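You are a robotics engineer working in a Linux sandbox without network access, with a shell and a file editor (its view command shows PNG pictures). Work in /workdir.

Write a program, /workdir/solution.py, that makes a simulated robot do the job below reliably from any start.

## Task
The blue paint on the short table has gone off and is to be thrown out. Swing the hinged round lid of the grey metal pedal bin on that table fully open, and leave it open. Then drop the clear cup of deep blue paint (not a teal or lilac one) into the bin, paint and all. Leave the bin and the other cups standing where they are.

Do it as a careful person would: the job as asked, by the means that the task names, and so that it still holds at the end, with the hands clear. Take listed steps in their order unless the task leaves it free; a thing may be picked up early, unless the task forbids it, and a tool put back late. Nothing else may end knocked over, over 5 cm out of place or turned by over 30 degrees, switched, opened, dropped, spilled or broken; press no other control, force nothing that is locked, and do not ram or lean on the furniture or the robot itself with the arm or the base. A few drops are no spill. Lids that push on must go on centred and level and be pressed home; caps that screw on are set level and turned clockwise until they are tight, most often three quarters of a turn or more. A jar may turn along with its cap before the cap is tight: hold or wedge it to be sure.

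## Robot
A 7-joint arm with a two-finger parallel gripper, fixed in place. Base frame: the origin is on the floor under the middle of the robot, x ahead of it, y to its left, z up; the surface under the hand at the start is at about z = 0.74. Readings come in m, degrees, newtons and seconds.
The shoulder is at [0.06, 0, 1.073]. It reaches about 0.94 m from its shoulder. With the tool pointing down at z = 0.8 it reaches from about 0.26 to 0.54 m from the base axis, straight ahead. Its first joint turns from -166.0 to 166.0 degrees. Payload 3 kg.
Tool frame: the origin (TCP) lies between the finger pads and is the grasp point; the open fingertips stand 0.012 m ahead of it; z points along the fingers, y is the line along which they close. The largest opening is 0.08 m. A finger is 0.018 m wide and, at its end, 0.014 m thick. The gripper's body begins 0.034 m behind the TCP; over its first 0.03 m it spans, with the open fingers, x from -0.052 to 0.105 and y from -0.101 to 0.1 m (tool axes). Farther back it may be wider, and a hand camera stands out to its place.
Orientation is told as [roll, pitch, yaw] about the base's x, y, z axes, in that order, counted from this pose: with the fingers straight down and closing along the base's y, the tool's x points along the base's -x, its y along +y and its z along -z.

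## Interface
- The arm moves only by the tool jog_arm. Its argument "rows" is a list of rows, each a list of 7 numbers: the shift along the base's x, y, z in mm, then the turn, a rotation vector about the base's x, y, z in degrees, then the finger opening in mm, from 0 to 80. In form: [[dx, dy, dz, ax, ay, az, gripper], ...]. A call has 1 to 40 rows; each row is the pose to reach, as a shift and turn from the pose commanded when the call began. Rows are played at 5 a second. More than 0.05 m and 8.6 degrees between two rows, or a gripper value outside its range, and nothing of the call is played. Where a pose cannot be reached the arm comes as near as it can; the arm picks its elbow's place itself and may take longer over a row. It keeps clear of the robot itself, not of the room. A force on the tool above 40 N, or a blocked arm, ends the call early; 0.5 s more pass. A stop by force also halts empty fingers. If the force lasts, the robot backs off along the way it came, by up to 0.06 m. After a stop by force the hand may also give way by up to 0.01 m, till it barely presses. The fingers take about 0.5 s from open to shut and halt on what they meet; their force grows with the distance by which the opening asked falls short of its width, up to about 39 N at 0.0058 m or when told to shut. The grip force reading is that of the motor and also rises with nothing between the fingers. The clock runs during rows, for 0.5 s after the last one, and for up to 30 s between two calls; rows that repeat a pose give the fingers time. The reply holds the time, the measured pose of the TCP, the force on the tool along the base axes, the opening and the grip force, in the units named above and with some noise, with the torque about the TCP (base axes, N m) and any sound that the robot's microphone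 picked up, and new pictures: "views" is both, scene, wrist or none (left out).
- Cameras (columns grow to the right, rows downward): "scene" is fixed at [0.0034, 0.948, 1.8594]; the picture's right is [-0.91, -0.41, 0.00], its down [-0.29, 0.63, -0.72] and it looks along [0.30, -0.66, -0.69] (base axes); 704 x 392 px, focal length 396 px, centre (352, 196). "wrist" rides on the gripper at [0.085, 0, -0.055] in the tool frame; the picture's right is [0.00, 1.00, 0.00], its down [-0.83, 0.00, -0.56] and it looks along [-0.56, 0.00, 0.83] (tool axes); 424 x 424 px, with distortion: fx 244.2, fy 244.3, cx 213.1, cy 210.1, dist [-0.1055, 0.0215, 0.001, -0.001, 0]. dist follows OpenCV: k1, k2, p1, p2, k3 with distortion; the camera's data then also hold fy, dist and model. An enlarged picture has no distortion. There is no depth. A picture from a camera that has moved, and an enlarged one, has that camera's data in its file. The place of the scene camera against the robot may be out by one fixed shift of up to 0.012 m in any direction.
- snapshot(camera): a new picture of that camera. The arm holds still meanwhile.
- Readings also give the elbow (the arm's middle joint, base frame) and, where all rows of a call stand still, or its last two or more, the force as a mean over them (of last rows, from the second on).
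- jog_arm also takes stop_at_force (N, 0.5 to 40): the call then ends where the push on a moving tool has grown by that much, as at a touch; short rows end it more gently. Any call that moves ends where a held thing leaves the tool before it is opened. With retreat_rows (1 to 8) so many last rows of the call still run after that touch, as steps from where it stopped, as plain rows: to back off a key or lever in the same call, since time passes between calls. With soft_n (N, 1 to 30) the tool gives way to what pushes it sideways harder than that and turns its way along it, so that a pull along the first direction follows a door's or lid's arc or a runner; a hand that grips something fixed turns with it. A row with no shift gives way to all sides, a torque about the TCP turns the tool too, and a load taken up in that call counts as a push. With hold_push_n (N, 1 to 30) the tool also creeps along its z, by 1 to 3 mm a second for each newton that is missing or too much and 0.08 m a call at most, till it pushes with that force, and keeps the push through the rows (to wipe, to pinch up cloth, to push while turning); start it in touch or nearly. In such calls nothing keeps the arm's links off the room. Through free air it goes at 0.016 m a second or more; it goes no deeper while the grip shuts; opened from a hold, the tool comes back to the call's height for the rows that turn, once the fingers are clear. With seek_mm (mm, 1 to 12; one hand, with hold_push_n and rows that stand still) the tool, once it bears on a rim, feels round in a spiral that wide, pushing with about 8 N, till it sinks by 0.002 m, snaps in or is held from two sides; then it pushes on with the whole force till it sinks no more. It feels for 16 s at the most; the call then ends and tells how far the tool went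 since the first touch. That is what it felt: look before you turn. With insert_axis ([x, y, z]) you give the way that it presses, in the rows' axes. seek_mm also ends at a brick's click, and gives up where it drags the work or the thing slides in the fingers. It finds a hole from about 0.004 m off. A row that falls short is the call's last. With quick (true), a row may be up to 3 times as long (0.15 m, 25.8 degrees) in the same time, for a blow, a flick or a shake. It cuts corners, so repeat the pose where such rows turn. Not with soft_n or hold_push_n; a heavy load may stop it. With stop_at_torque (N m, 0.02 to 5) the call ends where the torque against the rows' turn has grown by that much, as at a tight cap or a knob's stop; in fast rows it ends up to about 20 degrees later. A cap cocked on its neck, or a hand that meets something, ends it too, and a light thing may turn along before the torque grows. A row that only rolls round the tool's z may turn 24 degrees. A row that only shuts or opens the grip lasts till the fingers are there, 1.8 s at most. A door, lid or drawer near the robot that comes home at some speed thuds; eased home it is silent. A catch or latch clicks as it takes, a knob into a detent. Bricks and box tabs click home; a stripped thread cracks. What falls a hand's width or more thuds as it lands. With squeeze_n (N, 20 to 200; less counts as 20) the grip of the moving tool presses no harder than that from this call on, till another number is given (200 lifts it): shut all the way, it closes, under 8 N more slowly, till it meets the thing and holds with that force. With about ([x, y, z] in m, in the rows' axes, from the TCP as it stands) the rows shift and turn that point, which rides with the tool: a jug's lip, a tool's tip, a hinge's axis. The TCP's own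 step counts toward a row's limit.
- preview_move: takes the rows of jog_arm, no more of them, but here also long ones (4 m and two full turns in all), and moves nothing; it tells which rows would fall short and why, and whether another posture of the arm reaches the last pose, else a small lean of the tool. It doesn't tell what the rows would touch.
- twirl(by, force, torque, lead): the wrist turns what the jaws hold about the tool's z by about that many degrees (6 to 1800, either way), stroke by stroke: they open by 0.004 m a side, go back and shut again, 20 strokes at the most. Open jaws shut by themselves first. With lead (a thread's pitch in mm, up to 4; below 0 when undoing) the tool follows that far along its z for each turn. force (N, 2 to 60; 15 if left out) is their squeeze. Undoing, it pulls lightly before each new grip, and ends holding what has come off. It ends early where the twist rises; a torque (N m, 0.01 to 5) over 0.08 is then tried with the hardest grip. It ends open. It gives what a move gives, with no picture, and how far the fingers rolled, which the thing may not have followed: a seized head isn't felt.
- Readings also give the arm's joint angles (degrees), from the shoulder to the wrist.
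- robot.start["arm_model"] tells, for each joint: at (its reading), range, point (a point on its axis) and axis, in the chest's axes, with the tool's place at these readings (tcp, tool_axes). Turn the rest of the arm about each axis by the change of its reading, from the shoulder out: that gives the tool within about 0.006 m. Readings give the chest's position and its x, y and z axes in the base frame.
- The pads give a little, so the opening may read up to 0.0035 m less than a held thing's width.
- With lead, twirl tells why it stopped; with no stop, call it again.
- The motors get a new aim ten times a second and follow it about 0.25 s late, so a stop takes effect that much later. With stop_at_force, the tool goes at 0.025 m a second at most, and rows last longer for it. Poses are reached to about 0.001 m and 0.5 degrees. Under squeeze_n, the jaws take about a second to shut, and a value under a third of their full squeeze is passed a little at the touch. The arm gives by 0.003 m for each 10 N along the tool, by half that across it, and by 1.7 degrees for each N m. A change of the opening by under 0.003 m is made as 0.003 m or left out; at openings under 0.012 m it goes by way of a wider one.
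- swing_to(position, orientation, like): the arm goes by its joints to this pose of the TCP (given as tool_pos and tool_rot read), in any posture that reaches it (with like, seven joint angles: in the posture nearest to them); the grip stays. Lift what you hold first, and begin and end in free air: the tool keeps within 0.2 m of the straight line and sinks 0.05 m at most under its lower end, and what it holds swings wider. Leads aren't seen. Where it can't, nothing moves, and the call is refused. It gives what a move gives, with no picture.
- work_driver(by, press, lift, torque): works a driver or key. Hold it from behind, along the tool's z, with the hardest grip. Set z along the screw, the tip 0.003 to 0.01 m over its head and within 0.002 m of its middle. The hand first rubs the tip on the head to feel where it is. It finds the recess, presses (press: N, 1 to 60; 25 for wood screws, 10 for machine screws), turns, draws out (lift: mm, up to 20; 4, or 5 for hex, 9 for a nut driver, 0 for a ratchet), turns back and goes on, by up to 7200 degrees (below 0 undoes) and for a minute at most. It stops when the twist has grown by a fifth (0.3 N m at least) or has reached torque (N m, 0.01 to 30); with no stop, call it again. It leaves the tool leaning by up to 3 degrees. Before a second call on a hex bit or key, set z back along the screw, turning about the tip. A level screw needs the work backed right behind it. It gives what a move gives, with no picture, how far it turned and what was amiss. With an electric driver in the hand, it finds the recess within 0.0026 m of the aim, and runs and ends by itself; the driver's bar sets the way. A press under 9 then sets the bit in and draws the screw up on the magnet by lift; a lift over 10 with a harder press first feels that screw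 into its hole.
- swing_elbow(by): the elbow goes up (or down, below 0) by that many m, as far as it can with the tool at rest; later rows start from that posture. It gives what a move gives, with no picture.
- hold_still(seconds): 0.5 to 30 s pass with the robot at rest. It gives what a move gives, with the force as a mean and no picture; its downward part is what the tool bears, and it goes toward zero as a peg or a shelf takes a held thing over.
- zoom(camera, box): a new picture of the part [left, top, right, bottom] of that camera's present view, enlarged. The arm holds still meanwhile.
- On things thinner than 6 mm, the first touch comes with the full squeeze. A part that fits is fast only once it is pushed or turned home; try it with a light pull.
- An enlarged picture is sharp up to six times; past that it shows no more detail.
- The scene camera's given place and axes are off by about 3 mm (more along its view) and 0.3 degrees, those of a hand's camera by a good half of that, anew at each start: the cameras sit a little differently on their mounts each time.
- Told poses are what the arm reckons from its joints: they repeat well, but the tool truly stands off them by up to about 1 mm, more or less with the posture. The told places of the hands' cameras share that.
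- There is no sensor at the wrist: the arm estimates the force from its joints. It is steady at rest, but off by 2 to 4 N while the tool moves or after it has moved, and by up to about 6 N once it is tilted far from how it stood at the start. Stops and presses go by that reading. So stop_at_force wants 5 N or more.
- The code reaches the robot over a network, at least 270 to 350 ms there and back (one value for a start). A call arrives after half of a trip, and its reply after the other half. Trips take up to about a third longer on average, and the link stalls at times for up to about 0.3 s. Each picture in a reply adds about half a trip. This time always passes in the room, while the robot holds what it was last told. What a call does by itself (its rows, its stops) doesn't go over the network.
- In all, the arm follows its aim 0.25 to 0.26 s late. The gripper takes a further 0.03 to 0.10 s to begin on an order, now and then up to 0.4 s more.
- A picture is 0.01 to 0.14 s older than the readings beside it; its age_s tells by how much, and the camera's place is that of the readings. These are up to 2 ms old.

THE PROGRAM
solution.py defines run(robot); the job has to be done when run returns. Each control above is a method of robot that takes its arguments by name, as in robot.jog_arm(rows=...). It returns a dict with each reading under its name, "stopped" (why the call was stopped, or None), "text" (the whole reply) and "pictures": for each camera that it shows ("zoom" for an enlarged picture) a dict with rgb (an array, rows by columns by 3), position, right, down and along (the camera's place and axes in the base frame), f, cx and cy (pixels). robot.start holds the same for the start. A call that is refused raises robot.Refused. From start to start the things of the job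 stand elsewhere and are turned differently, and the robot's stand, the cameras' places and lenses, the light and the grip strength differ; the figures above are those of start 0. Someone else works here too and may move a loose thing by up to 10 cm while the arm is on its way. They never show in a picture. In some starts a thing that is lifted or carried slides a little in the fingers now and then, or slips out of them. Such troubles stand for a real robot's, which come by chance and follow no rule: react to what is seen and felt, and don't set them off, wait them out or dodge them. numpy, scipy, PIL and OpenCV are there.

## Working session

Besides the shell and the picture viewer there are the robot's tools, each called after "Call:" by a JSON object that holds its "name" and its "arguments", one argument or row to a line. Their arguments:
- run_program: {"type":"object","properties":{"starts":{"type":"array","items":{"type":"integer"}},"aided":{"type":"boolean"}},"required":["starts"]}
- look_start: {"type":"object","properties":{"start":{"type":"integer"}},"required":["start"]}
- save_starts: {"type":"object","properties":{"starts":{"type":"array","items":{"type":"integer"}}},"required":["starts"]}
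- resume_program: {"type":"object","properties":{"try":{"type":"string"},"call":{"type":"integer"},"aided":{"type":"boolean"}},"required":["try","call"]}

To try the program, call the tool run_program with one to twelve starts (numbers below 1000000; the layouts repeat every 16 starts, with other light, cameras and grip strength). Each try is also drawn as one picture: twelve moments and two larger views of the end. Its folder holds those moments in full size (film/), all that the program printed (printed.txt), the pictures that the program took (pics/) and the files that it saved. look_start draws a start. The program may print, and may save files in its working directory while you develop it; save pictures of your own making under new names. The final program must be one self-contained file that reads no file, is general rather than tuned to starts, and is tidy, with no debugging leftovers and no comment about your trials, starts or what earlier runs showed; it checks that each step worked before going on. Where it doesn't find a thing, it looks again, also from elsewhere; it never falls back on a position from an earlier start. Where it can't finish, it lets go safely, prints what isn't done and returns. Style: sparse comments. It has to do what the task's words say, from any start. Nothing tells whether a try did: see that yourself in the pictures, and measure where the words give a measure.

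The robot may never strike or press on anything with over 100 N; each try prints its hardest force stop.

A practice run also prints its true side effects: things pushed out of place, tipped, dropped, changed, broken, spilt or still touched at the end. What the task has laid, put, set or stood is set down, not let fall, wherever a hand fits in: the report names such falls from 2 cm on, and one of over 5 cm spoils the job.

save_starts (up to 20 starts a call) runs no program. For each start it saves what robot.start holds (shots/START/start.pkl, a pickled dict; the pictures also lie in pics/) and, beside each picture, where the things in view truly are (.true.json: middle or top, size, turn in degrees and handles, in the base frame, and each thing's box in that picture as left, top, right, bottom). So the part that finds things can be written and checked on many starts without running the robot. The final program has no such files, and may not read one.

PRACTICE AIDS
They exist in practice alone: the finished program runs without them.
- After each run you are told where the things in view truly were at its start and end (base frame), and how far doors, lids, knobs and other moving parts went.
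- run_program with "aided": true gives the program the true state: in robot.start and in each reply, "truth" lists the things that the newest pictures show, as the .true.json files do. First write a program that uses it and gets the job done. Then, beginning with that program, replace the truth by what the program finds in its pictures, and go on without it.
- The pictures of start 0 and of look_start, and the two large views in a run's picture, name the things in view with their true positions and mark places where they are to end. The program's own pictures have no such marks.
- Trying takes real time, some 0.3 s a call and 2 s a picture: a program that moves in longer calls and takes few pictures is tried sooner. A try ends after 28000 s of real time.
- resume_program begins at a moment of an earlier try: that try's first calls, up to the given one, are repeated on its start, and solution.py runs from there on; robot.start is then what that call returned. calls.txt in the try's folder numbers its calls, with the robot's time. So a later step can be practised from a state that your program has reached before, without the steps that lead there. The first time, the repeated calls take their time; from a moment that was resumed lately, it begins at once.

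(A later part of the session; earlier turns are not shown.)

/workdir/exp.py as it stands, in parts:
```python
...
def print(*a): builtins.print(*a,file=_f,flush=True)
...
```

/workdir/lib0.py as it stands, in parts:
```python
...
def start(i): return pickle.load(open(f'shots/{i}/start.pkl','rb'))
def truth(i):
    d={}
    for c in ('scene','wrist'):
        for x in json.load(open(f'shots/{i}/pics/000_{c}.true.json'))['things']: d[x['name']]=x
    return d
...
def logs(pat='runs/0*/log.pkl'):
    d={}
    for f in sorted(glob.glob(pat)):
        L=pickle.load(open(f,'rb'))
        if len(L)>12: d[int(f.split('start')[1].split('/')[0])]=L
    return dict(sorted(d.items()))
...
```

View /workdir/pics/z.png

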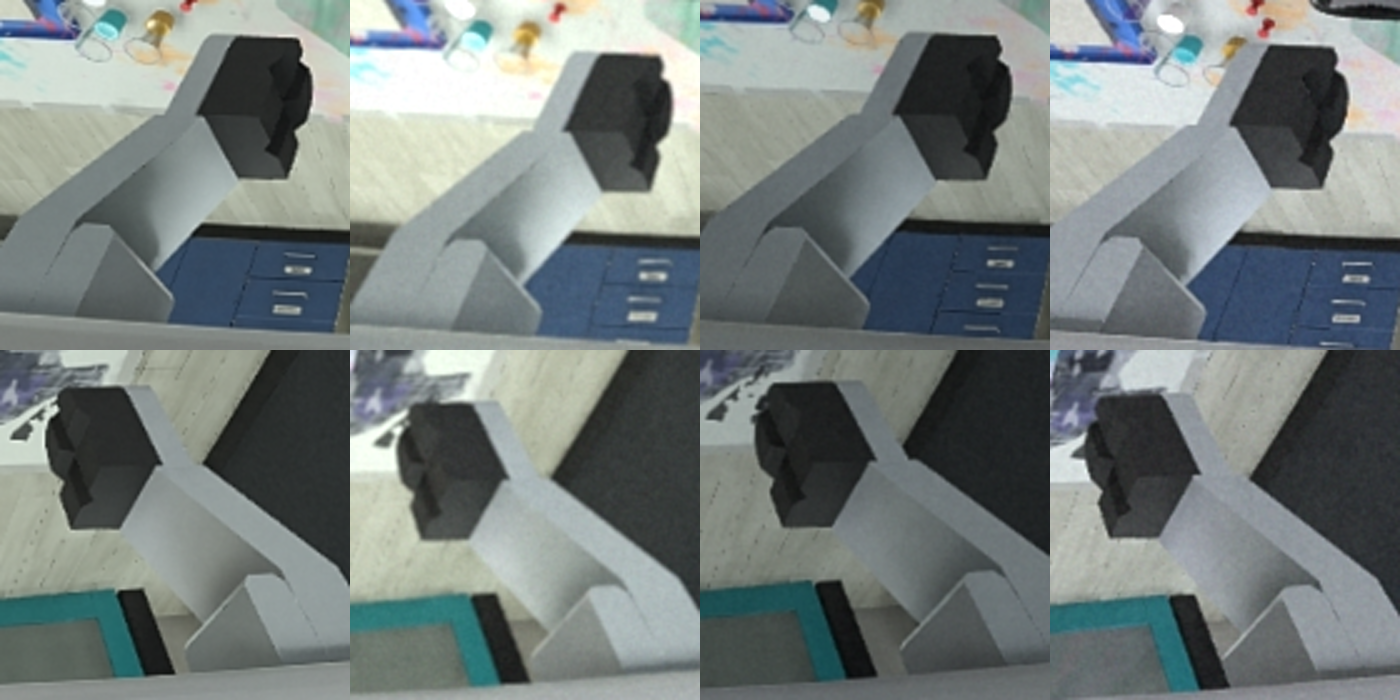

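Call:
{"name": "save_starts", "arguments": {
  "starts": [32,33,34,35,36,37,38,39,40,41,42,43,44,45,46,47,48,49,50,51]
}}

```text
shots/32: start.pkl, pics/000_scene.true.json, pics/000_wrist.true.json
shots/33: start.pkl, pics/000_scene.true.json, pics/000_wrist.true.json
shots/34: start.pkl, pics/000_scene.true.json, pics/000_wrist.true.json
shots/35: start.pkl, pics/000_scene.true.json, pics/000_wrist.true.json
shots/36: start.pkl, pics/000_scene.true.json, pics/000_wrist.true.json
shots/37: start.pkl, pics/000_scene.true.json, pics/000_wrist.true.json
shots/38: start.pkl, pics/000_scene.true.json, pics/000_wrist.true.json
shots/39: start.pkl, pics/000_scene.true.json, pics/000_wrist.true.json
shots/40: start.pkl, pics/000_scene.true.json, pics/000_wrist.true.json
shots/41: start.pkl, pics/000_scene.true.json, pics/000_wrist.true.json
shots/42: start.pkl, pics/000_scene.true.json, pics/000_wrist.true.json
shots/43: start.pkl, pics/000_scene.true.json, pics/000_wrist.true.json
shots/44: start.pkl, pics/000_scene.true.json, pics/000_wrist.true.json
shots/45: start.pkl, pics/000_scene.true.json, pics/000_wrist.true.json
shots/46: start.pkl, pics/000_scene.true.json, pics/000_wrist.true.json
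shots/47: start.pkl, pics/000_scene.true.json, pics/000_wrist.true.json
shots/48: start.pkl, pics/000_scene.true.json, pics/000_wrist.true.json
shots/49: start.pkl, pics/000_scene.true.json, pics/000_wrist.true.json
shots/50: start.pkl, pics/000_scene.true.json, pics/000_wrist.true.json
shots/51: start.pkl, pics/000_scene.true.json, pics/000_wrist.true.json
```

Call:
{"name": "save_starts", "arguments": {
  "starts": [52,53,54,55,56,57,58,59,60,61,62,63,64,65,66,67,68,69,70,71]
}}

```text
shots/52: start.pkl, pics/000_scene.true.json, pics/000_wrist.true.json
shots/53: start.pkl, pics/000_scene.true.json, pics/000_wrist.true.json
shots/54: start.pkl, pics/000_scene.true.json, pics/000_wrist.true.json
shots/55: start.pkl, pics/000_scene.true.json, pics/000_wrist.true.json
shots/56: start.pkl, pics/000_scene.true.json, pics/000_wrist.true.json
shots/57: start.pkl, pics/000_scene.true.json, pics/000_wrist.true.json
shots/58: start.pkl, pics/000_scene.true.json, pics/000_wrist.true.json
shots/59: start.pkl, pics/000_scene.true.json, pics/000_wrist.true.json
shots/60: start.pkl, pics/000_scene.true.json, pics/000_wrist.true.json
shots/61: start.pkl, pics/000_scene.true.json, pics/000_wrist.true.json
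shots/62: start.pkl, pics/000_scene.true.json, pics/000_wrist.true.json
shots/63: start.pkl, pics/000_scene.true.json, pics/000_wrist.true.json
shots/64: start.pkl, pics/000_scene.true.json, pics/000_wrist.true.json
shots/65: start.pkl, pics/000_scene.true.json, pics/000_wrist.true.json
shots/66: start.pkl, pics/000_scene.true.json, pics/000_wrist.true.json
shots/67: start.pkl, pics/000_scene.true.json, pics/000_wrist.true.json
shots/68: start.pkl, pics/000_scene.true.json, pics/000_wrist.true.json
shots/69: start.pkl, pics/000_scene.true.json, pics/000_wrist.true.json
shots/70: start.pkl, pics/000_scene.true.json, pics/000_wrist.true.json
shots/71: start.pkl, pics/000_scene.true.json, pics/000_wrist.true.json
```

Call:
{"name": "save_starts", "arguments": {
  "starts": [72,73,74,75,76,77,78,79,80,81,82,83,84,85,86,87,88,89,90,91]
}}

```text
shots/72: start.pkl, pics/000_scene.true.json, pics/000_wrist.true.json
shots/73: start.pkl, pics/000_scene.true.json, pics/000_wrist.true.json
shots/74: start.pkl, pics/000_scene.true.json, pics/000_wrist.true.json
shots/75: start.pkl, pics/000_scene.true.json, pics/000_wrist.true.json
shots/76: start.pkl, pics/000_scene.true.json, pics/000_wrist.true.json
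shots/77: start.pkl, pics/000_scene.true.json, pics/000_wrist.true.json
shots/78: start.pkl, pics/000_scene.true.json, pics/000_wrist.true.json
shots/79: start.pkl, pics/000_scene.true.json, pics/000_wrist.true.json
shots/80: start.pkl, pics/000_scene.true.json, pics/000_wrist.true.json
shots/81: start.pkl, pics/000_scene.true.json, pics/000_wrist.true.json
shots/82: start.pkl, pics/000_scene.true.json, pics/000_wrist.true.json
shots/83: start.pkl, pics/000_scene.true.json, pics/000_wrist.true.json
shots/84: start.pkl, pics/000_scene.true.json, pics/000_wrist.true.json
shots/85: start.pkl, pics/000_scene.true.json, pics/000_wrist.true.json
shots/86: start.pkl, pics/000_scene.true.json, pics/000_wrist.true.json
shots/87: start.pkl, pics/000_scene.true.json, pics/000_wrist.true.json
shots/88: start.pkl, pics/000_scene.true.json, pics/000_wrist.true.json
shots/89: start.pkl, pics/000_scene.true.json, pics/000_wrist.true.json
shots/90: start.pkl, pics/000_scene.true.json, pics/000_wrist.true.json
shots/91: start.pkl, pics/000_scene.true.json, pics/000_wrist.true.json
```

```bash
cd /workdir; python3 -c "
from lib0 import *
D=logs()
for e in D[25]:
    if e['cam']=='wrist': p=e['pic']; print(e['tag'],(1000*e['R'].T@(p['position']-e['p'])).round(1),(e['R'].T@p['along']).round(4))
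for i in (0,16,32,48,64,80,5,37,53):
    try: s=start(i); print(i,s['pictures']['scene']['position'],s['pictures']['scene']['f'],s['pictures']['wrist']['f'],truth(i)['pedal bin']['centre'],truth(i)['paint cup']['centre'])
    except Exception as e: print(i,e)
"
```

```text
start [ 85.3   0.8 -54.4] [-5.617e-01 -8.000e-04  8.274e-01]
top [ 86.   -0.5 -54.7] [-5.630e-01  1.000e-04  8.265e-01]
pre [ 84.6  -0.3 -55.1] [-0.563   0.0011  0.8264]
mid [ 84.4  -0.3 -55. ] [-0.5627  0.0024  0.8266]
out [ 84.2  -0.3 -55.1] [-0.5633  0.0012  0.8263]
open [ 85.   -0.6 -55. ] [-5.634e-01  6.000e-04  8.261e-01]
cup [ 84.8  -0.4 -54.8] [-0.5633  0.0019  0.8263]
hover [ 84.5  -0.2 -54.9] [-5.633e-01  8.000e-04  8.262e-01]
down [ 84.3  -0.1 -54.8] [-0.5618  0.001   0.8273]
grip [ 84.5  -0.2 -54.7] [-0.5625  0.0009  0.8268]
up [ 84.5  -0.2 -54.6] [-5.618e-01  8.000e-04  8.272e-01]
carry [ 84.4  -0.1 -54.7] [-0.5619  0.0013  0.8272]
carry [ 84.5   0.4 -54.9] [-5.606e-01 -4.000e-04  8.282e-01]
carry [ 84.9   0.4 -54.7] [-5.608e-01 -6.000e-04  8.280e-01]
sunk [ 84.9   0.4 -54.8] [-0.5603 -0.0009  0.8283]
let [ 84.6   0.7 -54.8] [-0.5613 -0.0014  0.8276]
back [ 84.8   0.5 -55. ] [-5.604e-01 -1.000e-04  8.282e-01]
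end [ 85.4  -0.1 -54.5] [-0.5624 -0.0012  0.8268]
0 [0.0034 0.948  1.8594] 395.7 244.2 [0.285, 0.479, 0.912] [0.055, 0.437, 0.783]
16 [Errno 2] No such file or directory: 'shots/16/start.pkl'
32 [0.7339 0.0738 1.8123] 462.6 244.2 [0.285, 0.479, 0.912] [0.055, 0.437, 0.783]
48 [0.1873 1.0952 1.7484] 385.8 244.2 [0.285, 0.479, 0.912] [0.055, 0.437, 0.783]
64 [-0.0366  0.9694  1.8324] 392.3 244.2 [0.285, 0.479, 0.912] [0.055, 0.437, 0.783]
80 [ 0.8602 -0.2463  2.0033] 538.5 244.2 [0.285, 0.479, 0.912] [0.055, 0.437, 0.783]
5 [-0.2647  1.2105  2.0932] 538.5 244.2 [0.412, 0.754, 0.912] [0.176, 0.611, 0.783]
37 [-0.2339  0.9615  1.7841] 357.6 244.2 [0.412, 0.754, 0.912] [0.176, 0.611, 0.783]
53 [-0.2101  1.3908  1.982 ] 538.5 244.2 [0.412, 0.754, 0.912] [0.176, 0.611, 0.783]
```

```bash
cd /workdir && ls && cat base.py world.py plan.py
```

```text
am.py
base.py
cal.py
cup.py
exp.py
exp2.py
exp_full.py
free.py
lib0.py
mont.py
pics
plan.py
runs
sheet.py
shots
solution.py
start0
t_plan.py
t_plan2.py
t_plan3.py
world.py
import numpy as np
from scipy.spatial.transform import Rotation as Rot

DOWN = np.diag([-1.0, 1.0, -1.0])
UP = np.array([0.0, 0.0, 1.0])

def unit(v):
    v = np.asarray(v, float)
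    return v / np.linalg.norm(v, axis=-1, keepdims=True)

def to_matrix(rpy):
    return Rot.from_euler('xyz', rpy, degrees=True).as_matrix() @ DOWN

def to_rpy(R):
    return Rot.from_matrix(R @ DOWN).as_euler('xyz', degrees=True)

def frame(z, y):
    z = unit(z)
    y = unit(y - z * (y * z).sum(-1, keepdims=True))
    return np.stack([np.cross(y, z), y, z], -1)

class Chain:
    def __init__(self, start):
        m = start['arm_model']
        o, A = np.array(start['chest position']), np.array(start['chest axes']).T
        self.at = np.radians(m['at'])
        self.lo, self.hi = np.radians(m['range']).T
        self.point = np.array(m['point']) @ A.T + o
        self.axis = unit(np.array(m['axis']) @ A.T)
        self.tcp = A @ m['tcp'] + o
        self.R = Rot.from_matrix(A @ np.array(m['tool_axes']).T).as_matrix()
        self.K = np.array([np.cross(np.eye(3), a) for a in self.axis])

    def fk(self, q):
        d = np.asarray(q) - self.at
        R = np.broadcast_to(np.eye(3), d.shape[:-1] + (3, 3))
        t = np.zeros(d.shape[:-1] + (3,))
        pts, axes = [], []
        for j in range(7):
            pts.append(R @ self.point[j] + t)
            axes.append(R @ self.axis[j])
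            a = d[..., j, None, None]
            R = R @ (np.eye(3) + np.sin(a) * self.K[j] + (1 - np.cos(a)) * (self.K[j] @ self.K[j]))
            t = pts[-1] - R @ self.point[j]
        return R @ self.tcp + t, R @ self.R, np.stack(pts, -2), np.stack(axes, -2)

    def ik(self, p, R, q, steps=30):
        """Least-motion solution from q, and by how much it misses; with R None only the place counts."""
        q = np.array(q, float)
        for _ in range(steps):
            t, Q, pts, axes = self.fk(q)
            e, J = p - t, np.cross(axes, t[..., None, :] - pts)
            if R is not None:
                w = Rot.from_matrix(R @ np.swapaxes(Q, -1, -2)).as_rotvec()
                e, J = np.concatenate([e, 0.3 * w], -1), np.concatenate([J, 0.3 * axes], -1)
            dq = (J @ np.linalg.solve(np.swapaxes(J, -1, -2) @ J + 3e-4 * np.eye(e.shape[-1]), e[..., None]))[..., 0]
            dq *= np.minimum(1, 0.5 / (np.abs(dq).max(-1, keepdims=True) + 1e-9))
            q = np.clip(q + dq, self.lo + 0.03, self.hi - 0.03)
        return q, np.linalg.norm(e, axis=-1)

class Arm:
    def __init__(self, robot):
        self.robot = robot
        self.chain = Chain(robot.start)
        self.grip = 80.0
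        self.read(robot.start)

    def read(self, r):
        self.last = r
        self.p, self.R = np.array(r['tool_pos']), to_matrix(r['tool_rot'])
        self.q = np.radians(r['joint angles'])
        return r

    def rows(self, poses, step, turn):
        out, p0, R0 = [], self.p, self.R
        for p, R in poses:
            w = Rot.from_matrix(R @ R0.T).as_rotvec()
            n = max(1, int(np.ceil(max(np.linalg.norm(p - p0) / step, np.degrees(np.linalg.norm(w)) / turn))))
            for k in range(1, n + 1):
                out.append((p0 + (p - p0) * k / n, Rot.from_rotvec(w * k / n).as_matrix() @ R0))
            p0, R0 = p, R
        return out

    def move(self, poses, step=0.03, turn=6.0, grip=None, **kw):
        if grip is not None: self.grip = grip
        todo = self.rows(poses, step, turn)
        while todo:
            part, todo = todo[:40], todo[40:]
            rows = [[*map(float, (p - self.p) * 1000), *map(float, Rot.from_matrix(R @ self.R.T).as_rotvec(degrees=True)), float(self.grip)] for p, R in part]
            r = self.read(self.robot.jog_arm(rows=rows, **kw))
            if r['stopped']: break
        return r

    def swing(self, q):
        p, R = self.chain.fk(q)[:2]
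        return self.read(self.robot.swing_to(position=p.tolist(), orientation=to_rpy(R).tolist(), like=np.degrees(q).tolist()))

# The bin, in m. Lid coordinates run from the hinge: outward, along the hinge, normal.
BIN_R, BIN_H, BIN_WALL = 0.125, 0.345, 0.012
HINGE_BACK, HINGE_UP = 0.126, 0.004
LID_UNDER, LID_TOP, LID_OPEN = -0.004, 0.031, np.radians(94)
TAB_END, TAB_HALF, TAB_THICK = 0.271, 0.036, 0.005
TABLE = 0.74

class Bin:
    def __init__(self, x, y, yaw, angle=0.0):
        self.xy, self.yaw, self.angle = np.array([x, y]), yaw, angle
        self.top = TABLE + BIN_H
        self.front = np.array([np.cos(yaw), np.sin(yaw), 0.0])
        self.hinge = np.array([x, y, self.top + HINGE_UP]) - HINGE_BACK * self.front

    def axes(self, angle):
        out = self.front * np.cos(angle) + UP * np.sin(angle)
        side = np.cross(UP, self.front)
        return np.column_stack([out, side, np.cross(out, side)])

    def body_distance(self, X, hollow=False):
        out = np.linalg.norm(X[..., :2] - self.xy, axis=-1) - BIN_R
        return corner(np.maximum(out, -BIN_WALL - out) if hollow else out, X[..., 2] - self.top)

    def lid_distances(self, X, angle):
        r, s, n = np.moveaxis((X - self.hinge) @ self.axes(angle), -1, 0)
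        disc = corner(np.hypot(r - HINGE_BACK, s) - BIN_R, np.maximum(n - LID_TOP, LID_UNDER - n))
        flat = corner(np.maximum(r - TAB_END, 0.24 - r), np.abs(s) - TAB_HALF)
        return disc, corner(flat, np.maximum(n - TAB_THICK, -n))

    def distance(self, X, angle=None, hollow=False):
        disc, tab = self.lid_distances(X, self.angle if angle is None else angle)
        return np.minimum(self.body_distance(X, hollow), np.minimum(disc, tab))

def corner(a, b):
    """Signed distance to the region where both a and b are negative."""
    return np.hypot(np.maximum(a, 0), np.maximum(b, 0)) + np.minimum(np.maximum(a, b), 0)

def segment_distance(X, a, b):
    d = b - a
    t = np.clip(((X - a) * d).sum(-1) / (d * d).sum(-1), 0, 1)
    return np.linalg.norm(X - a - t[..., None] * d, axis=-1)

# Balls (x, y, z, radius) that cover the hand, in tool axes.
HAND = np.array([[x, y, -0.055, 0.022] for x in (-0.006, 0.006) for y in np.linspace(-0.084, 0.084, 7)]
                + [[0, y, -0.095, 0.033] for y in np.linspace(-0.075, 0.075, 5)]
                + [[-0.033, 0, -0.058, 0.03], [0.085, 0, -0.062, 0.035], [0.05, 0, -0.075, 0.028],
                   [0, 0, -0.125, 0.07], [0, 0, -0.19, 0.055], [0, 0, -0.24, 0.052]])
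POLE = np.array([[-0.16, 0.17, 0.7], [-0.16, 0.17, 1.55]])
HEAD = np.array([[-0.135, 0.12, 1.565], [-0.135, 0.23, 1.565]])

def arm_balls(t, R, pts, axes):
    shoulder, elbow, wrist = pts[..., 1, :], pts[..., 3, :], pts[..., 4, :]
    upper, bend, fore, side = (axes[..., j, :] for j in (2, 3, 4, 5))
    links = [(shoulder + 0.15 * upper, 0.068), (shoulder + 0.24 * upper, 0.068),
             (elbow + 0.055 * bend, 0.068), (elbow - 0.055 * bend, 0.068),
             (wrist - 0.30 * fore, 0.062), (wrist - 0.23 * fore, 0.06),
             (wrist - 0.15 * fore + 0.06 * side, 0.05), (wrist - 0.08 * fore + 0.08 * side, 0.045),
             (wrist + 0.075 * side, 0.058), (wrist, 0.058)]
    hand = t[..., None, :] + HAND[:, :3] @ np.swapaxes(R, -1, -2)
    X = np.concatenate([np.stack([c for c, _ in links], -2), hand], -2)
    return X, np.concatenate([[r for _, r in links], HAND[:, 3]])

def self_gap(X, r, pts):
    stand = np.minimum(segment_distance(X, *POLE) - 0.03, segment_distance(X, *HEAD) - 0.085) - r
    shoulder, elbow = pts[..., 1, None, :], pts[..., 2, None, :]
    far = X[..., 8:, :]
    own = np.minimum(segment_distance(far, shoulder, shoulder - 0.4 * UP) - 0.125,
                     segment_distance(far, shoulder, elbow) - 0.07) - r[8:]
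    return np.minimum(stand.min(-1), own.min(-1))

def finger_points():
    """Points on the outline of the shut fingers, in tool axes, the tip's first."""
    out = []
    for z in (0.012, 0.007, 0.002, -0.003, -0.008, -0.014, -0.02, -0.027):
        x, y = np.interp(z, [-0.034, 0.012], [0.0105, 0.009]), np.interp(z, [-0.034, -0.006, 0.012], [0.027, 0.018, 0.013])
        out += [[a * x, b * y, z] for a in (-1, 0, 1) for b in (-1, -0.5, 0, 0.5, 1) if abs(a) == 1 or abs(b) == 1 or z > 0.01]
    return np.array(out)

FINGERS = finger_points()
LIFT_ANGLES = np.linspace(0, LID_OPEN, 13)
ARM_FLOOR = 0.98

def short(value, wanted):
    """Cost of a margin that is less than wanted: 1 where it is nil."""
    return np.maximum(1 - value / wanted, 0) ** 2

def posture_cost(chain, q, F):
    X, r = arm_balls(*F)
    limits = np.minimum(q - chain.lo, chain.hi - q).min(-1)
    cost = short(self_gap(X, r, F[2]), 0.05) + short(limits, 0.3)
    cost += short(q[..., 3] - np.radians(30), 0.3) + short(np.radians(160) - q[..., 5], 0.25)
    J = np.concatenate([np.cross(F[3], F[0][..., None, :] - F[2]), 0.3 * F[3]], -1)
    cost += short(np.sqrt(np.abs(np.linalg.eigvalsh(np.swapaxes(J, -1, -2) @ J)[..., 0])), 0.05)
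    return cost, X, r

def under_tab(bin_, angle, R, side):
    """Where the tool must be for its shut fingers to bear the tab, and how far the lid would sink were they 7 mm off."""
    A = bin_.axes(angle)
    r, s, n = np.moveaxis((FINGERS - FINGERS[7]) @ np.swapaxes(A.T @ R, -1, -2), -1, 0)
    s = s + side[..., None]
    tip = slice(0, 39)
    out = (HINGE_BACK + np.sqrt((BIN_R + 0.006) ** 2 - s[..., tip] ** 2) - r[..., tip]).max(-1)
    beyond = corner(r + out[..., None] - TAB_END, np.abs(s) - TAB_HALF)
    touch = (n - 2 * np.maximum(beyond, 0)).max(-1)
    sink = touch - (n - 2 * np.maximum(beyond + 0.007, 0)).max(-1)
    return bin_.hinge + np.stack([out, side, -touch], -1) @ A.T - R @ FINGERS[7], sink

def lift_path(bin_, R0, turn, side):
    """Poses of the tool as (place, axes, lid angle, sink); sink is None where the fingers are off the tab."""
    path = []
    for angle in LIFT_ANGLES:
        u = angle / LID_OPEN
        R = Rot.from_rotvec(turn * u).as_matrix() @ R0
        p, sink = under_tab(bin_, angle, R, side[..., 0] * (1 - u) + side[..., 1] * u)
        path.append((p, R, angle, sink))
    low, off = path[0][0] - 0.016 * UP, p - 0.02 * bin_.axes(LID_OPEN)[:, 2]
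    return ([(low - 0.075 * R0[..., 2], R0, 0.0, None), (low - 0.02 * R0[..., 2], R0, 0.0, None), (low, R0, 0.0, None)]
            + path + [(off, R, LID_OPEN, None), (off - 0.075 * R[..., 2], R, LID_OPEN, None)])

def lift_cost(chain, bin_, q, path):
    total, first = 0.0, None
    for p, R, angle, sink in path:
        before = q
        q, miss = chain.ik(p, R, q, steps=8 if first is None else 3)
        F = chain.fk(q)
        cost, X, r = posture_cost(chain, q, F)
        gap = bin_.distance(X, angle) - r
        cost += short(gap[:, :10].min(-1), 0.06) + short(gap[:, 10:].min(-1), 0.018)
        cost += short((X[..., 2] - r).min(-1) - ARM_FLOOR + 0.02, 0.03) + (miss / 0.01) ** 2
        tips = p[:, None] + FINGERS @ np.swapaxes(R, -1, -2)
        disc, tab = bin_.lid_distances(tips, angle)
        cost += short(np.minimum(disc, bin_.body_distance(tips)).min(-1), 0.005)
        cost += short(tab.min(-1), 0.009) if sink is None else short(0.014 - sink, 0.009)
        if first is None:
            first = q
        else:
            cost += 0.1 * ((q - before) ** 2).sum(-1)
        total = total + cost + 3 * np.maximum(cost - 0.3, 0)
    return total, first

def plan_lift(chain, bin_, q_now, rng, rounds=7):
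    """Searches the hand's attitude and the arm's posture for lifting the lid by its tab."""
    tab = bin_.hinge + 0.26 * bin_.front
    q = rng.uniform(chain.lo + 0.3, chain.hi - 0.3, (4000, 7))
    q[:, 0] = np.arctan2(tab[1], tab[0]) + rng.normal(0, 0.7, len(q))
    q[:, 2] = rng.normal(0, 0.8, len(q))
    q, _ = chain.ik(tab, None, q, steps=8)
    R = chain.fk(q)[1]
    fit = (R[:, 2, 2] < 0.25) & (R[:, 2, 2] > -0.9) & (R[:, :, 2] @ bin_.front < 0.25)
    q = q[fit]
    side = rng.uniform(-0.025, 0.025, (len(q), 1)).repeat(2, 1)
    turn = np.zeros((len(q), 3))
    cost, q = lift_cost(chain, bin_, q, lift_path(bin_, R[fit], turn, side)[2:4])
    genes = np.hstack([q, turn, side])[np.argsort(cost)[:100]].repeat(3, 0)
    spread = np.array([0.15] * 7 + [0.35] * 3 + [0.008] * 2)
    genes[:, 7:] += rng.normal(0, 1, (len(genes), 5)) * spread[7:] * 1.5
    for k in range(rounds):
        genes[:, 10:] = np.clip(genes[:, 10:], -0.028, 0.028)
        path = lift_path(bin_, chain.fk(genes[:, :7])[1], genes[:, 7:10], genes[:, 10:])
        cost, genes[:, :7] = lift_cost(chain, bin_, genes[:, :7], path)
        cost += 0.01 * ((genes[:, :7] - q_now) ** 2).sum(-1)
        order = np.argsort(cost)
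        best = genes[order[:30]]
        genes = np.vstack([best, best.repeat(7, 0) + rng.normal(0, 0.8 ** k, (210, 12)) * spread * (rng.random((210, 12)) < 0.5)])
    return best[0], cost[order[0]]
```

```bash
cd /workdir && cat free.py cup.py exp.py lib0.py sheet.py
```

```text
JAWS = np.array([[0, y, -0.008, 0.024] for y in (-0.045, 0, 0.045)])

def room_gap(chain, q, bin_, floor=ARM_FLOOR):
    """The arm's least distance from the bin, from itself and from the level that the tables' things reach."""
    F = chain.fk(q)
    X, r = arm_balls(*F)
    gap = self_gap(X, r, F[2]) + 0.01
    X = np.concatenate([X, F[0][..., None, :] + JAWS[:, :3] @ np.swapaxes(F[1], -1, -2)], -2)
    r = np.concatenate([r, JAWS[:, 3]])
    gap = np.minimum(gap, (X[..., 2] - r).min(-1) - floor + 0.03)
    return gap if bin_ is None else np.minimum(gap, (bin_.distance(X) - r).min(-1))

def line_cost(chain, a, b, bin_, floor):
    u = np.linspace(0, 1, 16)[:, None, None]
    gap = room_gap(chain, a + (b - a) * u, bin_, floor)
    wanted = np.minimum(0.05, np.minimum(gap[0], gap[-1]).clip(0.01) + 0.15 * np.minimum(u, 1 - u)[..., 0])
    return short(gap, wanted)[1:-1].max(0)

def plan_swing(chain, a, b, bin_, rng, floor=ARM_FLOOR):
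    """Postures to pass on the way from a to b, or None."""
    if line_cost(chain, a[None], b[None], bin_, floor)[0] < 0.05:
        return [b]
    best, best_cost = np.array([a + (b - a) / 3, b + (a - b) / 3]), np.inf
    for spread in (0.5, 0.5, 0.35, 0.25, 0.15, 0.1):
        via = best + spread * (rng.normal(0, 0.8, (120, 1, 7)) + rng.normal(0, 0.5, (120, 2, 7)))
        via = np.clip(via, chain.lo + 0.2, chain.hi - 0.2)
        legs = [(a[None], via[:, 0]), (via[:, 0], via[:, 1]), (via[:, 1], b[None])]
        risk = sum(line_cost(chain, p, q, bin_, floor) for p, q in legs) + short(room_gap(chain, via, bin_, floor).min(1), 0.05)
        cost = risk + 0.02 * sum(np.linalg.norm(p - q, axis=-1) for p, q in legs)
        k = np.argmin(cost)
        if cost[k] < best_cost:
            best, best_cost, best_risk = via[k], cost[k], risk[k]
    return [*best, b] if best_risk < 0.3 else None

def split_swing(chain, a, b):
    """Cuts a swing into parts along which the tool keeps near its straight line."""
    p = chain.fk(a + (b - a) * np.linspace(0, 1, 12)[:, None])[0]
    if segment_distance(p, p[0], p[-1] + 1e-6).max() < 0.12 and p[:, 2].min() > min(p[0, 2], p[-1, 2]) - 0.03:
        return [b]
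    return split_swing(chain, a, (a + b) / 2) + split_swing(chain, (a + b) / 2, b)

def plan_look(chain, lens, q_now, target, distance, bin_, rng, way=-UP):
    """A posture from which the hand camera sees the target clear of the fingers, looking as nearly along way as it can."""
    n = 400
    view = unit(way + rng.normal(0, 1, (n, 3)) * rng.uniform(0, 0.4, (n, 1)))
    place, ray = lens
    R = Rot.from_rotvec(view * rng.uniform(-np.pi, np.pi, (n, 1))).as_matrix() @ frame(view, np.array([0.6, 0.8, 0.0])) @ frame(ray, np.array([0, 1.0, 0])).T
    q = np.tile(np.radians([0, 0, 0, 80, 0, 100, 0.0]), (n, 1))
    q[:, 0] = np.arctan2(target[1], target[0] - 0.06)
    q[:, 6] = rng.uniform(chain.lo[6], chain.hi[6], n)
    q[::3] = q_now
    q, miss = chain.ik(target - distance * view - R @ place, R, q, steps=14)
    cost = posture_cost(chain, q, chain.fk(q))[0] + short(room_gap(chain, q, bin_), 0.06) + (miss / 0.01) ** 2
    cost += 2 * ((view - way) ** 2).sum(-1) + 0.01 * ((q - q_now) ** 2).sum(-1) + 0.02 * q[:, 2] ** 2
    return q[np.argsort(cost)[:4]]

CUP_R, CUP_H = 0.033, 0.085
HOVER, HIGH = 0.085, 1.03

def grasp_path(xy, yaw, lean, slant):
    """Poses from well above the cup down to the grip under its rim; lean is about the line of the jaws."""
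    R = Rot.from_euler('yz', np.stack([lean, yaw], -1)).as_matrix() @ DOWN
    depth = np.minimum(0.022, (0.028 - CUP_R * np.abs(np.sin(lean))) / np.cos(lean))
    grip = np.array([*xy, TABLE + CUP_H]) - depth[..., None] * UP
    hover = grip - HOVER * R[..., 2]
    high = hover + (HIGH - hover[..., 2:]) * UP + slant
    return [(high, R), ((high + hover) / 2, R), (hover, R), (grip, R), (grip + HOVER * UP, R)]

def plan_grasp(chain, bin_, xy, others, q_now, rng):
    n = 500
    yaw = rng.uniform(-np.pi, np.pi, n)
    lean = rng.uniform(-0.4, 0.4, n) * (rng.random(n) < 0.6)
    slant = rng.normal(0, 0.05, (n, 3)) * [1, 1, 0] * (rng.random((n, 1)) < 0.5)
    q = np.tile(np.radians([0, 20, 0, 100, 0, 80, 0.0]), (n, 1))
    swivel = rng.normal(0, 0.3, n)
    bearing = np.arctan2(xy[1], xy[0] - 0.06)
    q[:, 0], q[:, 2] = bearing - swivel, swivel
    q[:, 6] = (bearing - yaw - chain.lo[6]) % (2 * np.pi) + chain.lo[6]
    total, first = 2 * lean ** 2 + 10 * (slant ** 2).sum(-1), None
    path = grasp_path(xy, yaw, lean, slant)
    for p, R in path:
        q, miss = chain.ik(p, R, q, steps=15 if first is None else 5)
        first = q if first is None else first
        cost, X, r = posture_cost(chain, q, chain.fk(q))
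        total += cost + (miss / 0.005) ** 2 + 2 * short((bin_.distance(X) - r).min(-1), 0.05) + short((X[..., 2] - r)[:, :10].min(-1) - 0.88, 0.05)
    total += 0.01 * ((first - q_now) ** 2).sum(-1) + 3 * short(jaw_room(xy, R, others), 0.025)
    k = np.argmin(total)
    return first[k], (yaw[k], lean[k], slant[k]), total[k]

def jaw_room(xy, R, others):
    if not len(others):
        return np.full(R.shape[:-2], 1.0)
    jaws = xy + np.array([-0.053, 0.053])[:, None] * R[..., None, :2, 1]
    return np.linalg.norm(jaws[..., None, :] - others, axis=-1).min((-1, -2)) - CUP_R - 0.015

def carry_path(bin_, p, R, cup, genes):
    """Poses that take the held cup (its middle is at cup, in tool axes) into the bin's mouth, and the hand back out."""
    via1, via2, spin, tilt, off, sink = np.split(genes, [3, 6, 7, 9, 11], -1)
    start = p + R @ cup
    over = np.array([*bin_.xy, bin_.top + 0.085]) + np.concatenate([off, 0 * sink], -1)
    one = np.array([*start[:2], over[..., 2].max()]) + via1
    two = (one + over) / 2 + via2
    legs = [(start, one, 0.0, 0.3), (one, two, 0.3, 0.65), (two, over, 0.65, 1.0)]
    path = []
    for a, b, u0, u1 in legs:
        for u in np.linspace(0, 1, 5)[1:]:
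            w = u0 + (u1 - u0) * u
            lean = Rot.from_rotvec(np.concatenate([tilt, 0 * sink], -1) * max(0, (w - 0.3) / 0.7))
            Q = (lean * Rot.from_rotvec(spin * w * UP)).as_matrix() @ R
            path.append((a + (b - a) * u - Q @ cup, Q))
    top = path[-1][0]
    return path + [(top - sink * u * UP, Q) for u in (0.5, 1.0)]

def plan_carry(chain, bin_, q0, cup, rng):
    p0, R0 = chain.fk(q0)[:2]
    spread = np.array([0.06, 0.06, 0.06, 0.08, 0.08, 0.08, 0.8, 0.15, 0.15, 0.015, 0.015, 0.03])
    genes = rng.normal(0, 1, (300, 12)) * spread
    genes[:, 11] += 0.1
    genes[:, 6] *= 1.5
    genes[::2, 2] += 0.1
    genes[::2, 5] += 0.1
    for k in range(7):
        genes[:, 11] = np.clip(genes[:, 11], 0.01, 0.13)
        for part, most in ((slice(7, 9), 0.42), (slice(9, 11), 0.045)):
            genes[:, part] *= np.minimum(1, most / np.linalg.norm(genes[:, part], axis=1, keepdims=True))
        q = np.tile(q0, (len(genes), 1))
        total = 2 * (genes[:, 7:9] ** 2).sum(-1) + 150 * (genes[:, 9:11] ** 2).sum(-1) + short(genes[:, 11], 0.13) + short(genes[:, 11], 0.05)
        for i, (p, R) in enumerate(carry_path(bin_, p0, R0, cup, genes)):
            before = q
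            q, miss = chain.ik(p, R, q, steps=3)
            cost, X, r = posture_cost(chain, q, chain.fk(q))
            held = p + R @ cup
            gap, room = bin_.distance(X, hollow=i > 11) - r, bin_.distance(held, hollow=i > 11) - 0.052
            cost += (miss / 0.005) ** 2 + 2 * short(gap.min(-1), 0.035) + 2 * short(room, 0.025) + 0.2 * ((q - before) ** 2).sum(-1)
            cost += short(held[:, 2] - min(p0[2] - 0.05 + 0.03 * i, 1.0), 0.02)
            total += cost + 3 * np.maximum(cost - 0.5, 0)
        order = np.argsort(total)
        best = genes[order[:20]]
        genes = np.vstack([best, best.repeat(7, 0) + rng.normal(0, 0.75 ** k, (140, 12)) * spread * (rng.random((140, 12)) < 0.5)])
    return carry_path(bin_, p0, R0, cup, best[0]), total[order[0]], best[0]
import builtins
_f=open('dbg.txt','w')
def print(*a): builtins.print(*a,file=_f,flush=True)
def run(robot):
    import json
    a=Arm(robot); rng=np.random.default_rng(0)
    T={t['name']:t for t in robot.start['truth']}
    L=T['pedal bin lid']; P=np.array(L['pivot']); H=np.array(L['handles'][0]); c=np.array(T['pedal bin']['centre'])
    f=unit((H-P)[:2]); c=(c[:2]+P[:2]+.126*f)/2
    b=Bin(*c,np.arctan2(f[1],f[0]))
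    w=robot.start['pictures']['wrist']
    lens=(a.R.T@(w['position']-a.p), a.R.T@unit(w['along']-0.25*w['down']))
    log=[]; jogs=[]
    mv=a.move
    def move(poses,step=0.03,turn=6.0,**kw):
        q0=a.q; rows=a.rows(poses,step,turn); r=mv(poses,step,turn,**kw); jogs.append((q0,rows,a.q,r['stopped'])); return r
    a.move=move
    def show(tag,r):
        t={t['name']:t for t in r.get('truth',[])}
        cups=[x for x in r.get('truth',[]) if x['name']=='paint cup']
        if tag not in('look','cup'): print(tag,r['clock'],r['stopped'],r['tool_pos'],r['force'],r['width'],r['finger_force'],t.get('pedal bin lid',{}).get('now'),t.get('pedal bin',{}).get('centre'),cups[0]['centre'] if cups else None,np.round(r['joint angles']),[l for l in r['text'].split('\n')[10:] if not l.startswith('chest')])
        return r
    def keep(tag,r):
        for c,p in r['pictures'].items(): log.append(dict(tag=tag,cam=c,pic=p,truth=r['truth'],q=a.q,p=a.p,R=a.R,width=a.last['width']))
        return r
    def goto(q):
        way=plan_swing(a.chain,a.q,q,b,rng)
        print('way',None if way is None else len(way),np.degrees(q).round())
        for v in way:
            for u in split_swing(a.chain,a.q,v):
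                q0=a.q
                try: a.swing(u)
                except robot.Refused as e:
                    print('REFUSED',np.degrees(u).round())
                    p,R=a.chain.fk(np.linspace(q0,u,10))[:2]; a.move(list(zip(p,R)),step=0.04,turn=8)
                if np.abs(a.q-u).max()>0.12: print('OFF',np.degrees(u).round(),np.degrees(a.q).round())
    def zoom(tag,x,rad):
        w=keep(tag,robot.snapshot(camera='wrist'))['pictures']['wrist']
        d=x-w['position']; z=d@w['along']; u,v=w['cx']+w['f']*d@w['right']/z,w['cy']+w['f']*d@w['down']/z; h=rad/z*w['f']
        return keep(tag,robot.zoom(camera='wrist',box=[int(max(0,u-h)),int(max(0,v-h)),int(min(424,u+h)),int(min(424,v+h))]))
    def cupxy(r,old):
        c=[np.array(x['centre']) for x in r['truth'] if x['name']=='paint cup']
        return c[0]
    try:
        keep('start',robot.start)
        top=np.array([*b.xy,1.09])
        goto(plan_look(a.chain,lens,a.q,top,0.37,b,rng)[0]); show('look',a.last)
        zoom('top',top,0.18)
        plans=[plan_lift(a.chain,b,a.q,rng)]
        while min(p[1] for p in plans)>0.3 and len(plans)<4: plans.append(plan_lift(a.chain,b,a.q,rng,10))
        g,cost=min(plans,key=lambda p:p[1]); print('cost',cost)
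        path=lift_path(b,a.chain.fk(g[:7])[1],g[7:10],g[10:])
        a.move([(a.p,a.R)]*2,grip=0)
        goto(g[:7]); keep('pre',show('pre',a.move([path[0][:2]],views='both')))
        show('in',a.move([p[:2] for p in path[1:3]],step=0.01,stop_at_force=12))
        keep('mid',show('lift',a.move([p[:2] for p in path[3:8]],step=0.012,views='both')))
        show('lift',a.move([p[:2] for p in path[8:16]],step=0.012))
        n=b.axes(LID_OPEN)[:,2]
        show('over',a.move([(path[15][0]+0.003*n,path[15][1])]*2))
        keep('out',show('out',a.move([p[:2] for p in path[16:]],step=0.01,views='both')))
        b.angle=LID_OPEN
        a.move([(a.p,a.R)]*2,grip=80)
        tgt=b.hinge+0.06*b.front+0.1*UP
        goto(plan_look(a.chain,lens,a.q,tgt,0.42,b,rng,unit(-UP-0.5*b.front))[0]); show('look',a.last)
        zoom('open',tgt,0.26)
        cup=np.array(T['paint cup']['centre'])
        goto(plan_look(a.chain,lens,a.q,cup,0.42,b,rng)[0]); show('look',a.last)
        r=show('cup',zoom('cup',cup,0.16)|{k:v for k,v in a.last.items() if k not in('truth','pictures')}); cup=cupxy(r,cup)
        for k in range(3):
            oth=np.array([x['centre'][:2] for x in r['truth'] if x['name']=='paint cup'][1:])
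            q,gp,c=plan_grasp(a.chain,b,cup[:2],oth,a.q,rng); print('grasp',c,gp)
            path=grasp_path(cup[:2],*gp)
            goto(q)
            show('hover',a.move(path[:3]))
            r=zoom('hover',cup+[0,0,.02],0.06); new=cupxy(r,cup)
            if np.linalg.norm(new-cup)<0.003: break
            print('MOVED',cup,new); cup=new; a.move([path[0]])
        keep('down',show('down',a.move([path[3]],step=0.01,stop_at_force=8,views='wrist')))
        keep('grip',show('grip',a.move([path[3]]*3,grip=0,squeeze_n=20,views='both')))
        keep('up',show('up',a.move([path[4]],step=0.012,views='both')))
        held=path[3][1].T@(cup-path[3][0])
        path,c,g=plan_carry(a.chain,b,a.q,held,rng); print('carry',c,g.round(2))
        for k in range(3):
            r=keep('carry',show('carry',a.move(path[4*k:4*k+4],step=0.02,turn=5,views='wrist')))
            if r['stopped']: return
        keep('sunk',show('sunk',a.move(path[12:],step=0.015,views='both')))
        keep('let',show('let',a.move([path[-1]]*3,grip=80,views='both')))
        keep('back',show('back',a.move([path[11]],views='both')))
        goto(plan_look(a.chain,lens,a.q,top,0.37,b,rng)[0]); show('look',a.last)
        zoom('end',top,0.15)
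    finally:
        import pickle; pickle.dump(log,open('log.pkl','wb')); pickle.dump((robot.start,jogs),open('jogs.pkl','wb'))
        print(' '*1500)
import numpy as np, json, cv2, pickle
def loadpic(f):
    p=json.load(open(f+'.json')); p={k:(np.array(v) if isinstance(v,list) else v) for k,v in p.items()}
    p['rgb']=cv2.imread(f+'.png')[...,::-1].copy(); return p
def back(p,u,v,z):
    d=p['along']+p['right']*(u-p['cx'])/p['f']+p['down']*(v-p['cy'])/p['f']
    return p['position']+d*(z-p['position'][2])/d[2]
def proj(p,X):
    d=np.asarray(X,float)-p['position']; z=d@p['along']; x=d@p['right']/z; y=d@p['down']/z
    if 'dist' in p and p['dist'] is not None:
        k1,k2,p1,p2,k3=p['dist']; r=x*x+y*y; g=1+r*(k1+r*(k2+r*k3))
        x,y=x*g+2*p1*x*y+p2*(r+2*x*x),y*g+p1*(r+2*y*y)+2*p2*x*y
    return np.stack([p['cx']+p['f']*x,p['cy']+p.get('fy',p['f'])*y],-1)
def tri(obs):
    A=np.zeros((3,3));b=np.zeros(3)
    for p,u,v in obs:
        d=p['along']+p['right']*(u-p['cx'])/p['f']+p['down']*(v-p['cy'])/p['f']; d/=np.linalg.norm(d)
        M=np.eye(3)-np.outer(d,d); A+=M; b+=M@p['position']
    x=np.linalg.solve(A,b); return x,[np.round(proj(p,x)-(u,v),1) for p,u,v in obs]
def shot(i,c='scene'): return pickle.load(open(f'shots/{i}/start.pkl','rb'))['pictures'][c]
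def start(i): return pickle.load(open(f'shots/{i}/start.pkl','rb'))
def truth(i):
    d={}
    for c in ('scene','wrist'):
        for x in json.load(open(f'shots/{i}/pics/000_{c}.true.json'))['things']: d[x['name']]=x
    return d
def true_bin(T):
    L=T['pedal bin lid']; P=np.array(L['pivot']); H=np.array(L['handles'][0]); b=np.array(T['pedal bin']['centre'])
    f=(H-P)[:2] if abs(L['now'])<30 else (b-P)[:2]
    f=f/np.linalg.norm(f); c=(b[:2]+P[:2]+0.126*f)/2
    return c[0],c[1],np.arctan2(f[1],f[0])
def load(*fs):
    g={}; exec(compile(''.join(open(f).read() for f in fs),'sol','exec'),g); return g
import glob
def logs(pat='runs/0*/log.pkl'):
    d={}
    for f in sorted(glob.glob(pat)):
        L=pickle.load(open(f,'rb'))
        if len(L)>12: d[int(f.split('start')[1].split('/')[0])]=L
    return dict(sorted(d.items()))
def get(L,tag,cam): return [e for e in L if e['tag']==tag and e['cam']==cam]
def tr(e):
    d={}
    for x in e['truth']: d.setdefault(x['name'],x)
    return d
import cv2,glob,sys,numpy as np
def sheet(fs,out='pics/z.png',cols=4,size=350):
    ims=[]
    for f in fs:
        m=cv2.imread(f) if isinstance(f,str) else f
        k=size/max(m.shape[:2]); m=cv2.resize(m,None,fx=k,fy=k,interpolation=cv2.INTER_AREA if k<1 else cv2.INTER_CUBIC)
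        if isinstance(f,str): cv2.putText(m,f.split('/')[1].split('_')[1][5:]+':'+f.split('/')[-1][:3],(3,14),0,.5,(0,0,255),1)
        ims.append(m)
    h=max(m.shape[0] for m in ims)
    o=np.zeros((h*((len(ims)+cols-1)//cols),size*cols,3),np.uint8)
    for i,m in enumerate(ims): o[i//cols*h:i//cols*h+m.shape[0],i%cols*size:i%cols*size+m.shape[1]]=m
    cv2.imwrite(out,o)
if __name__=='__main__':
    sheet(sys.argv[3:],cols=int(sys.argv[1]),size=int(sys.argv[2]))
```

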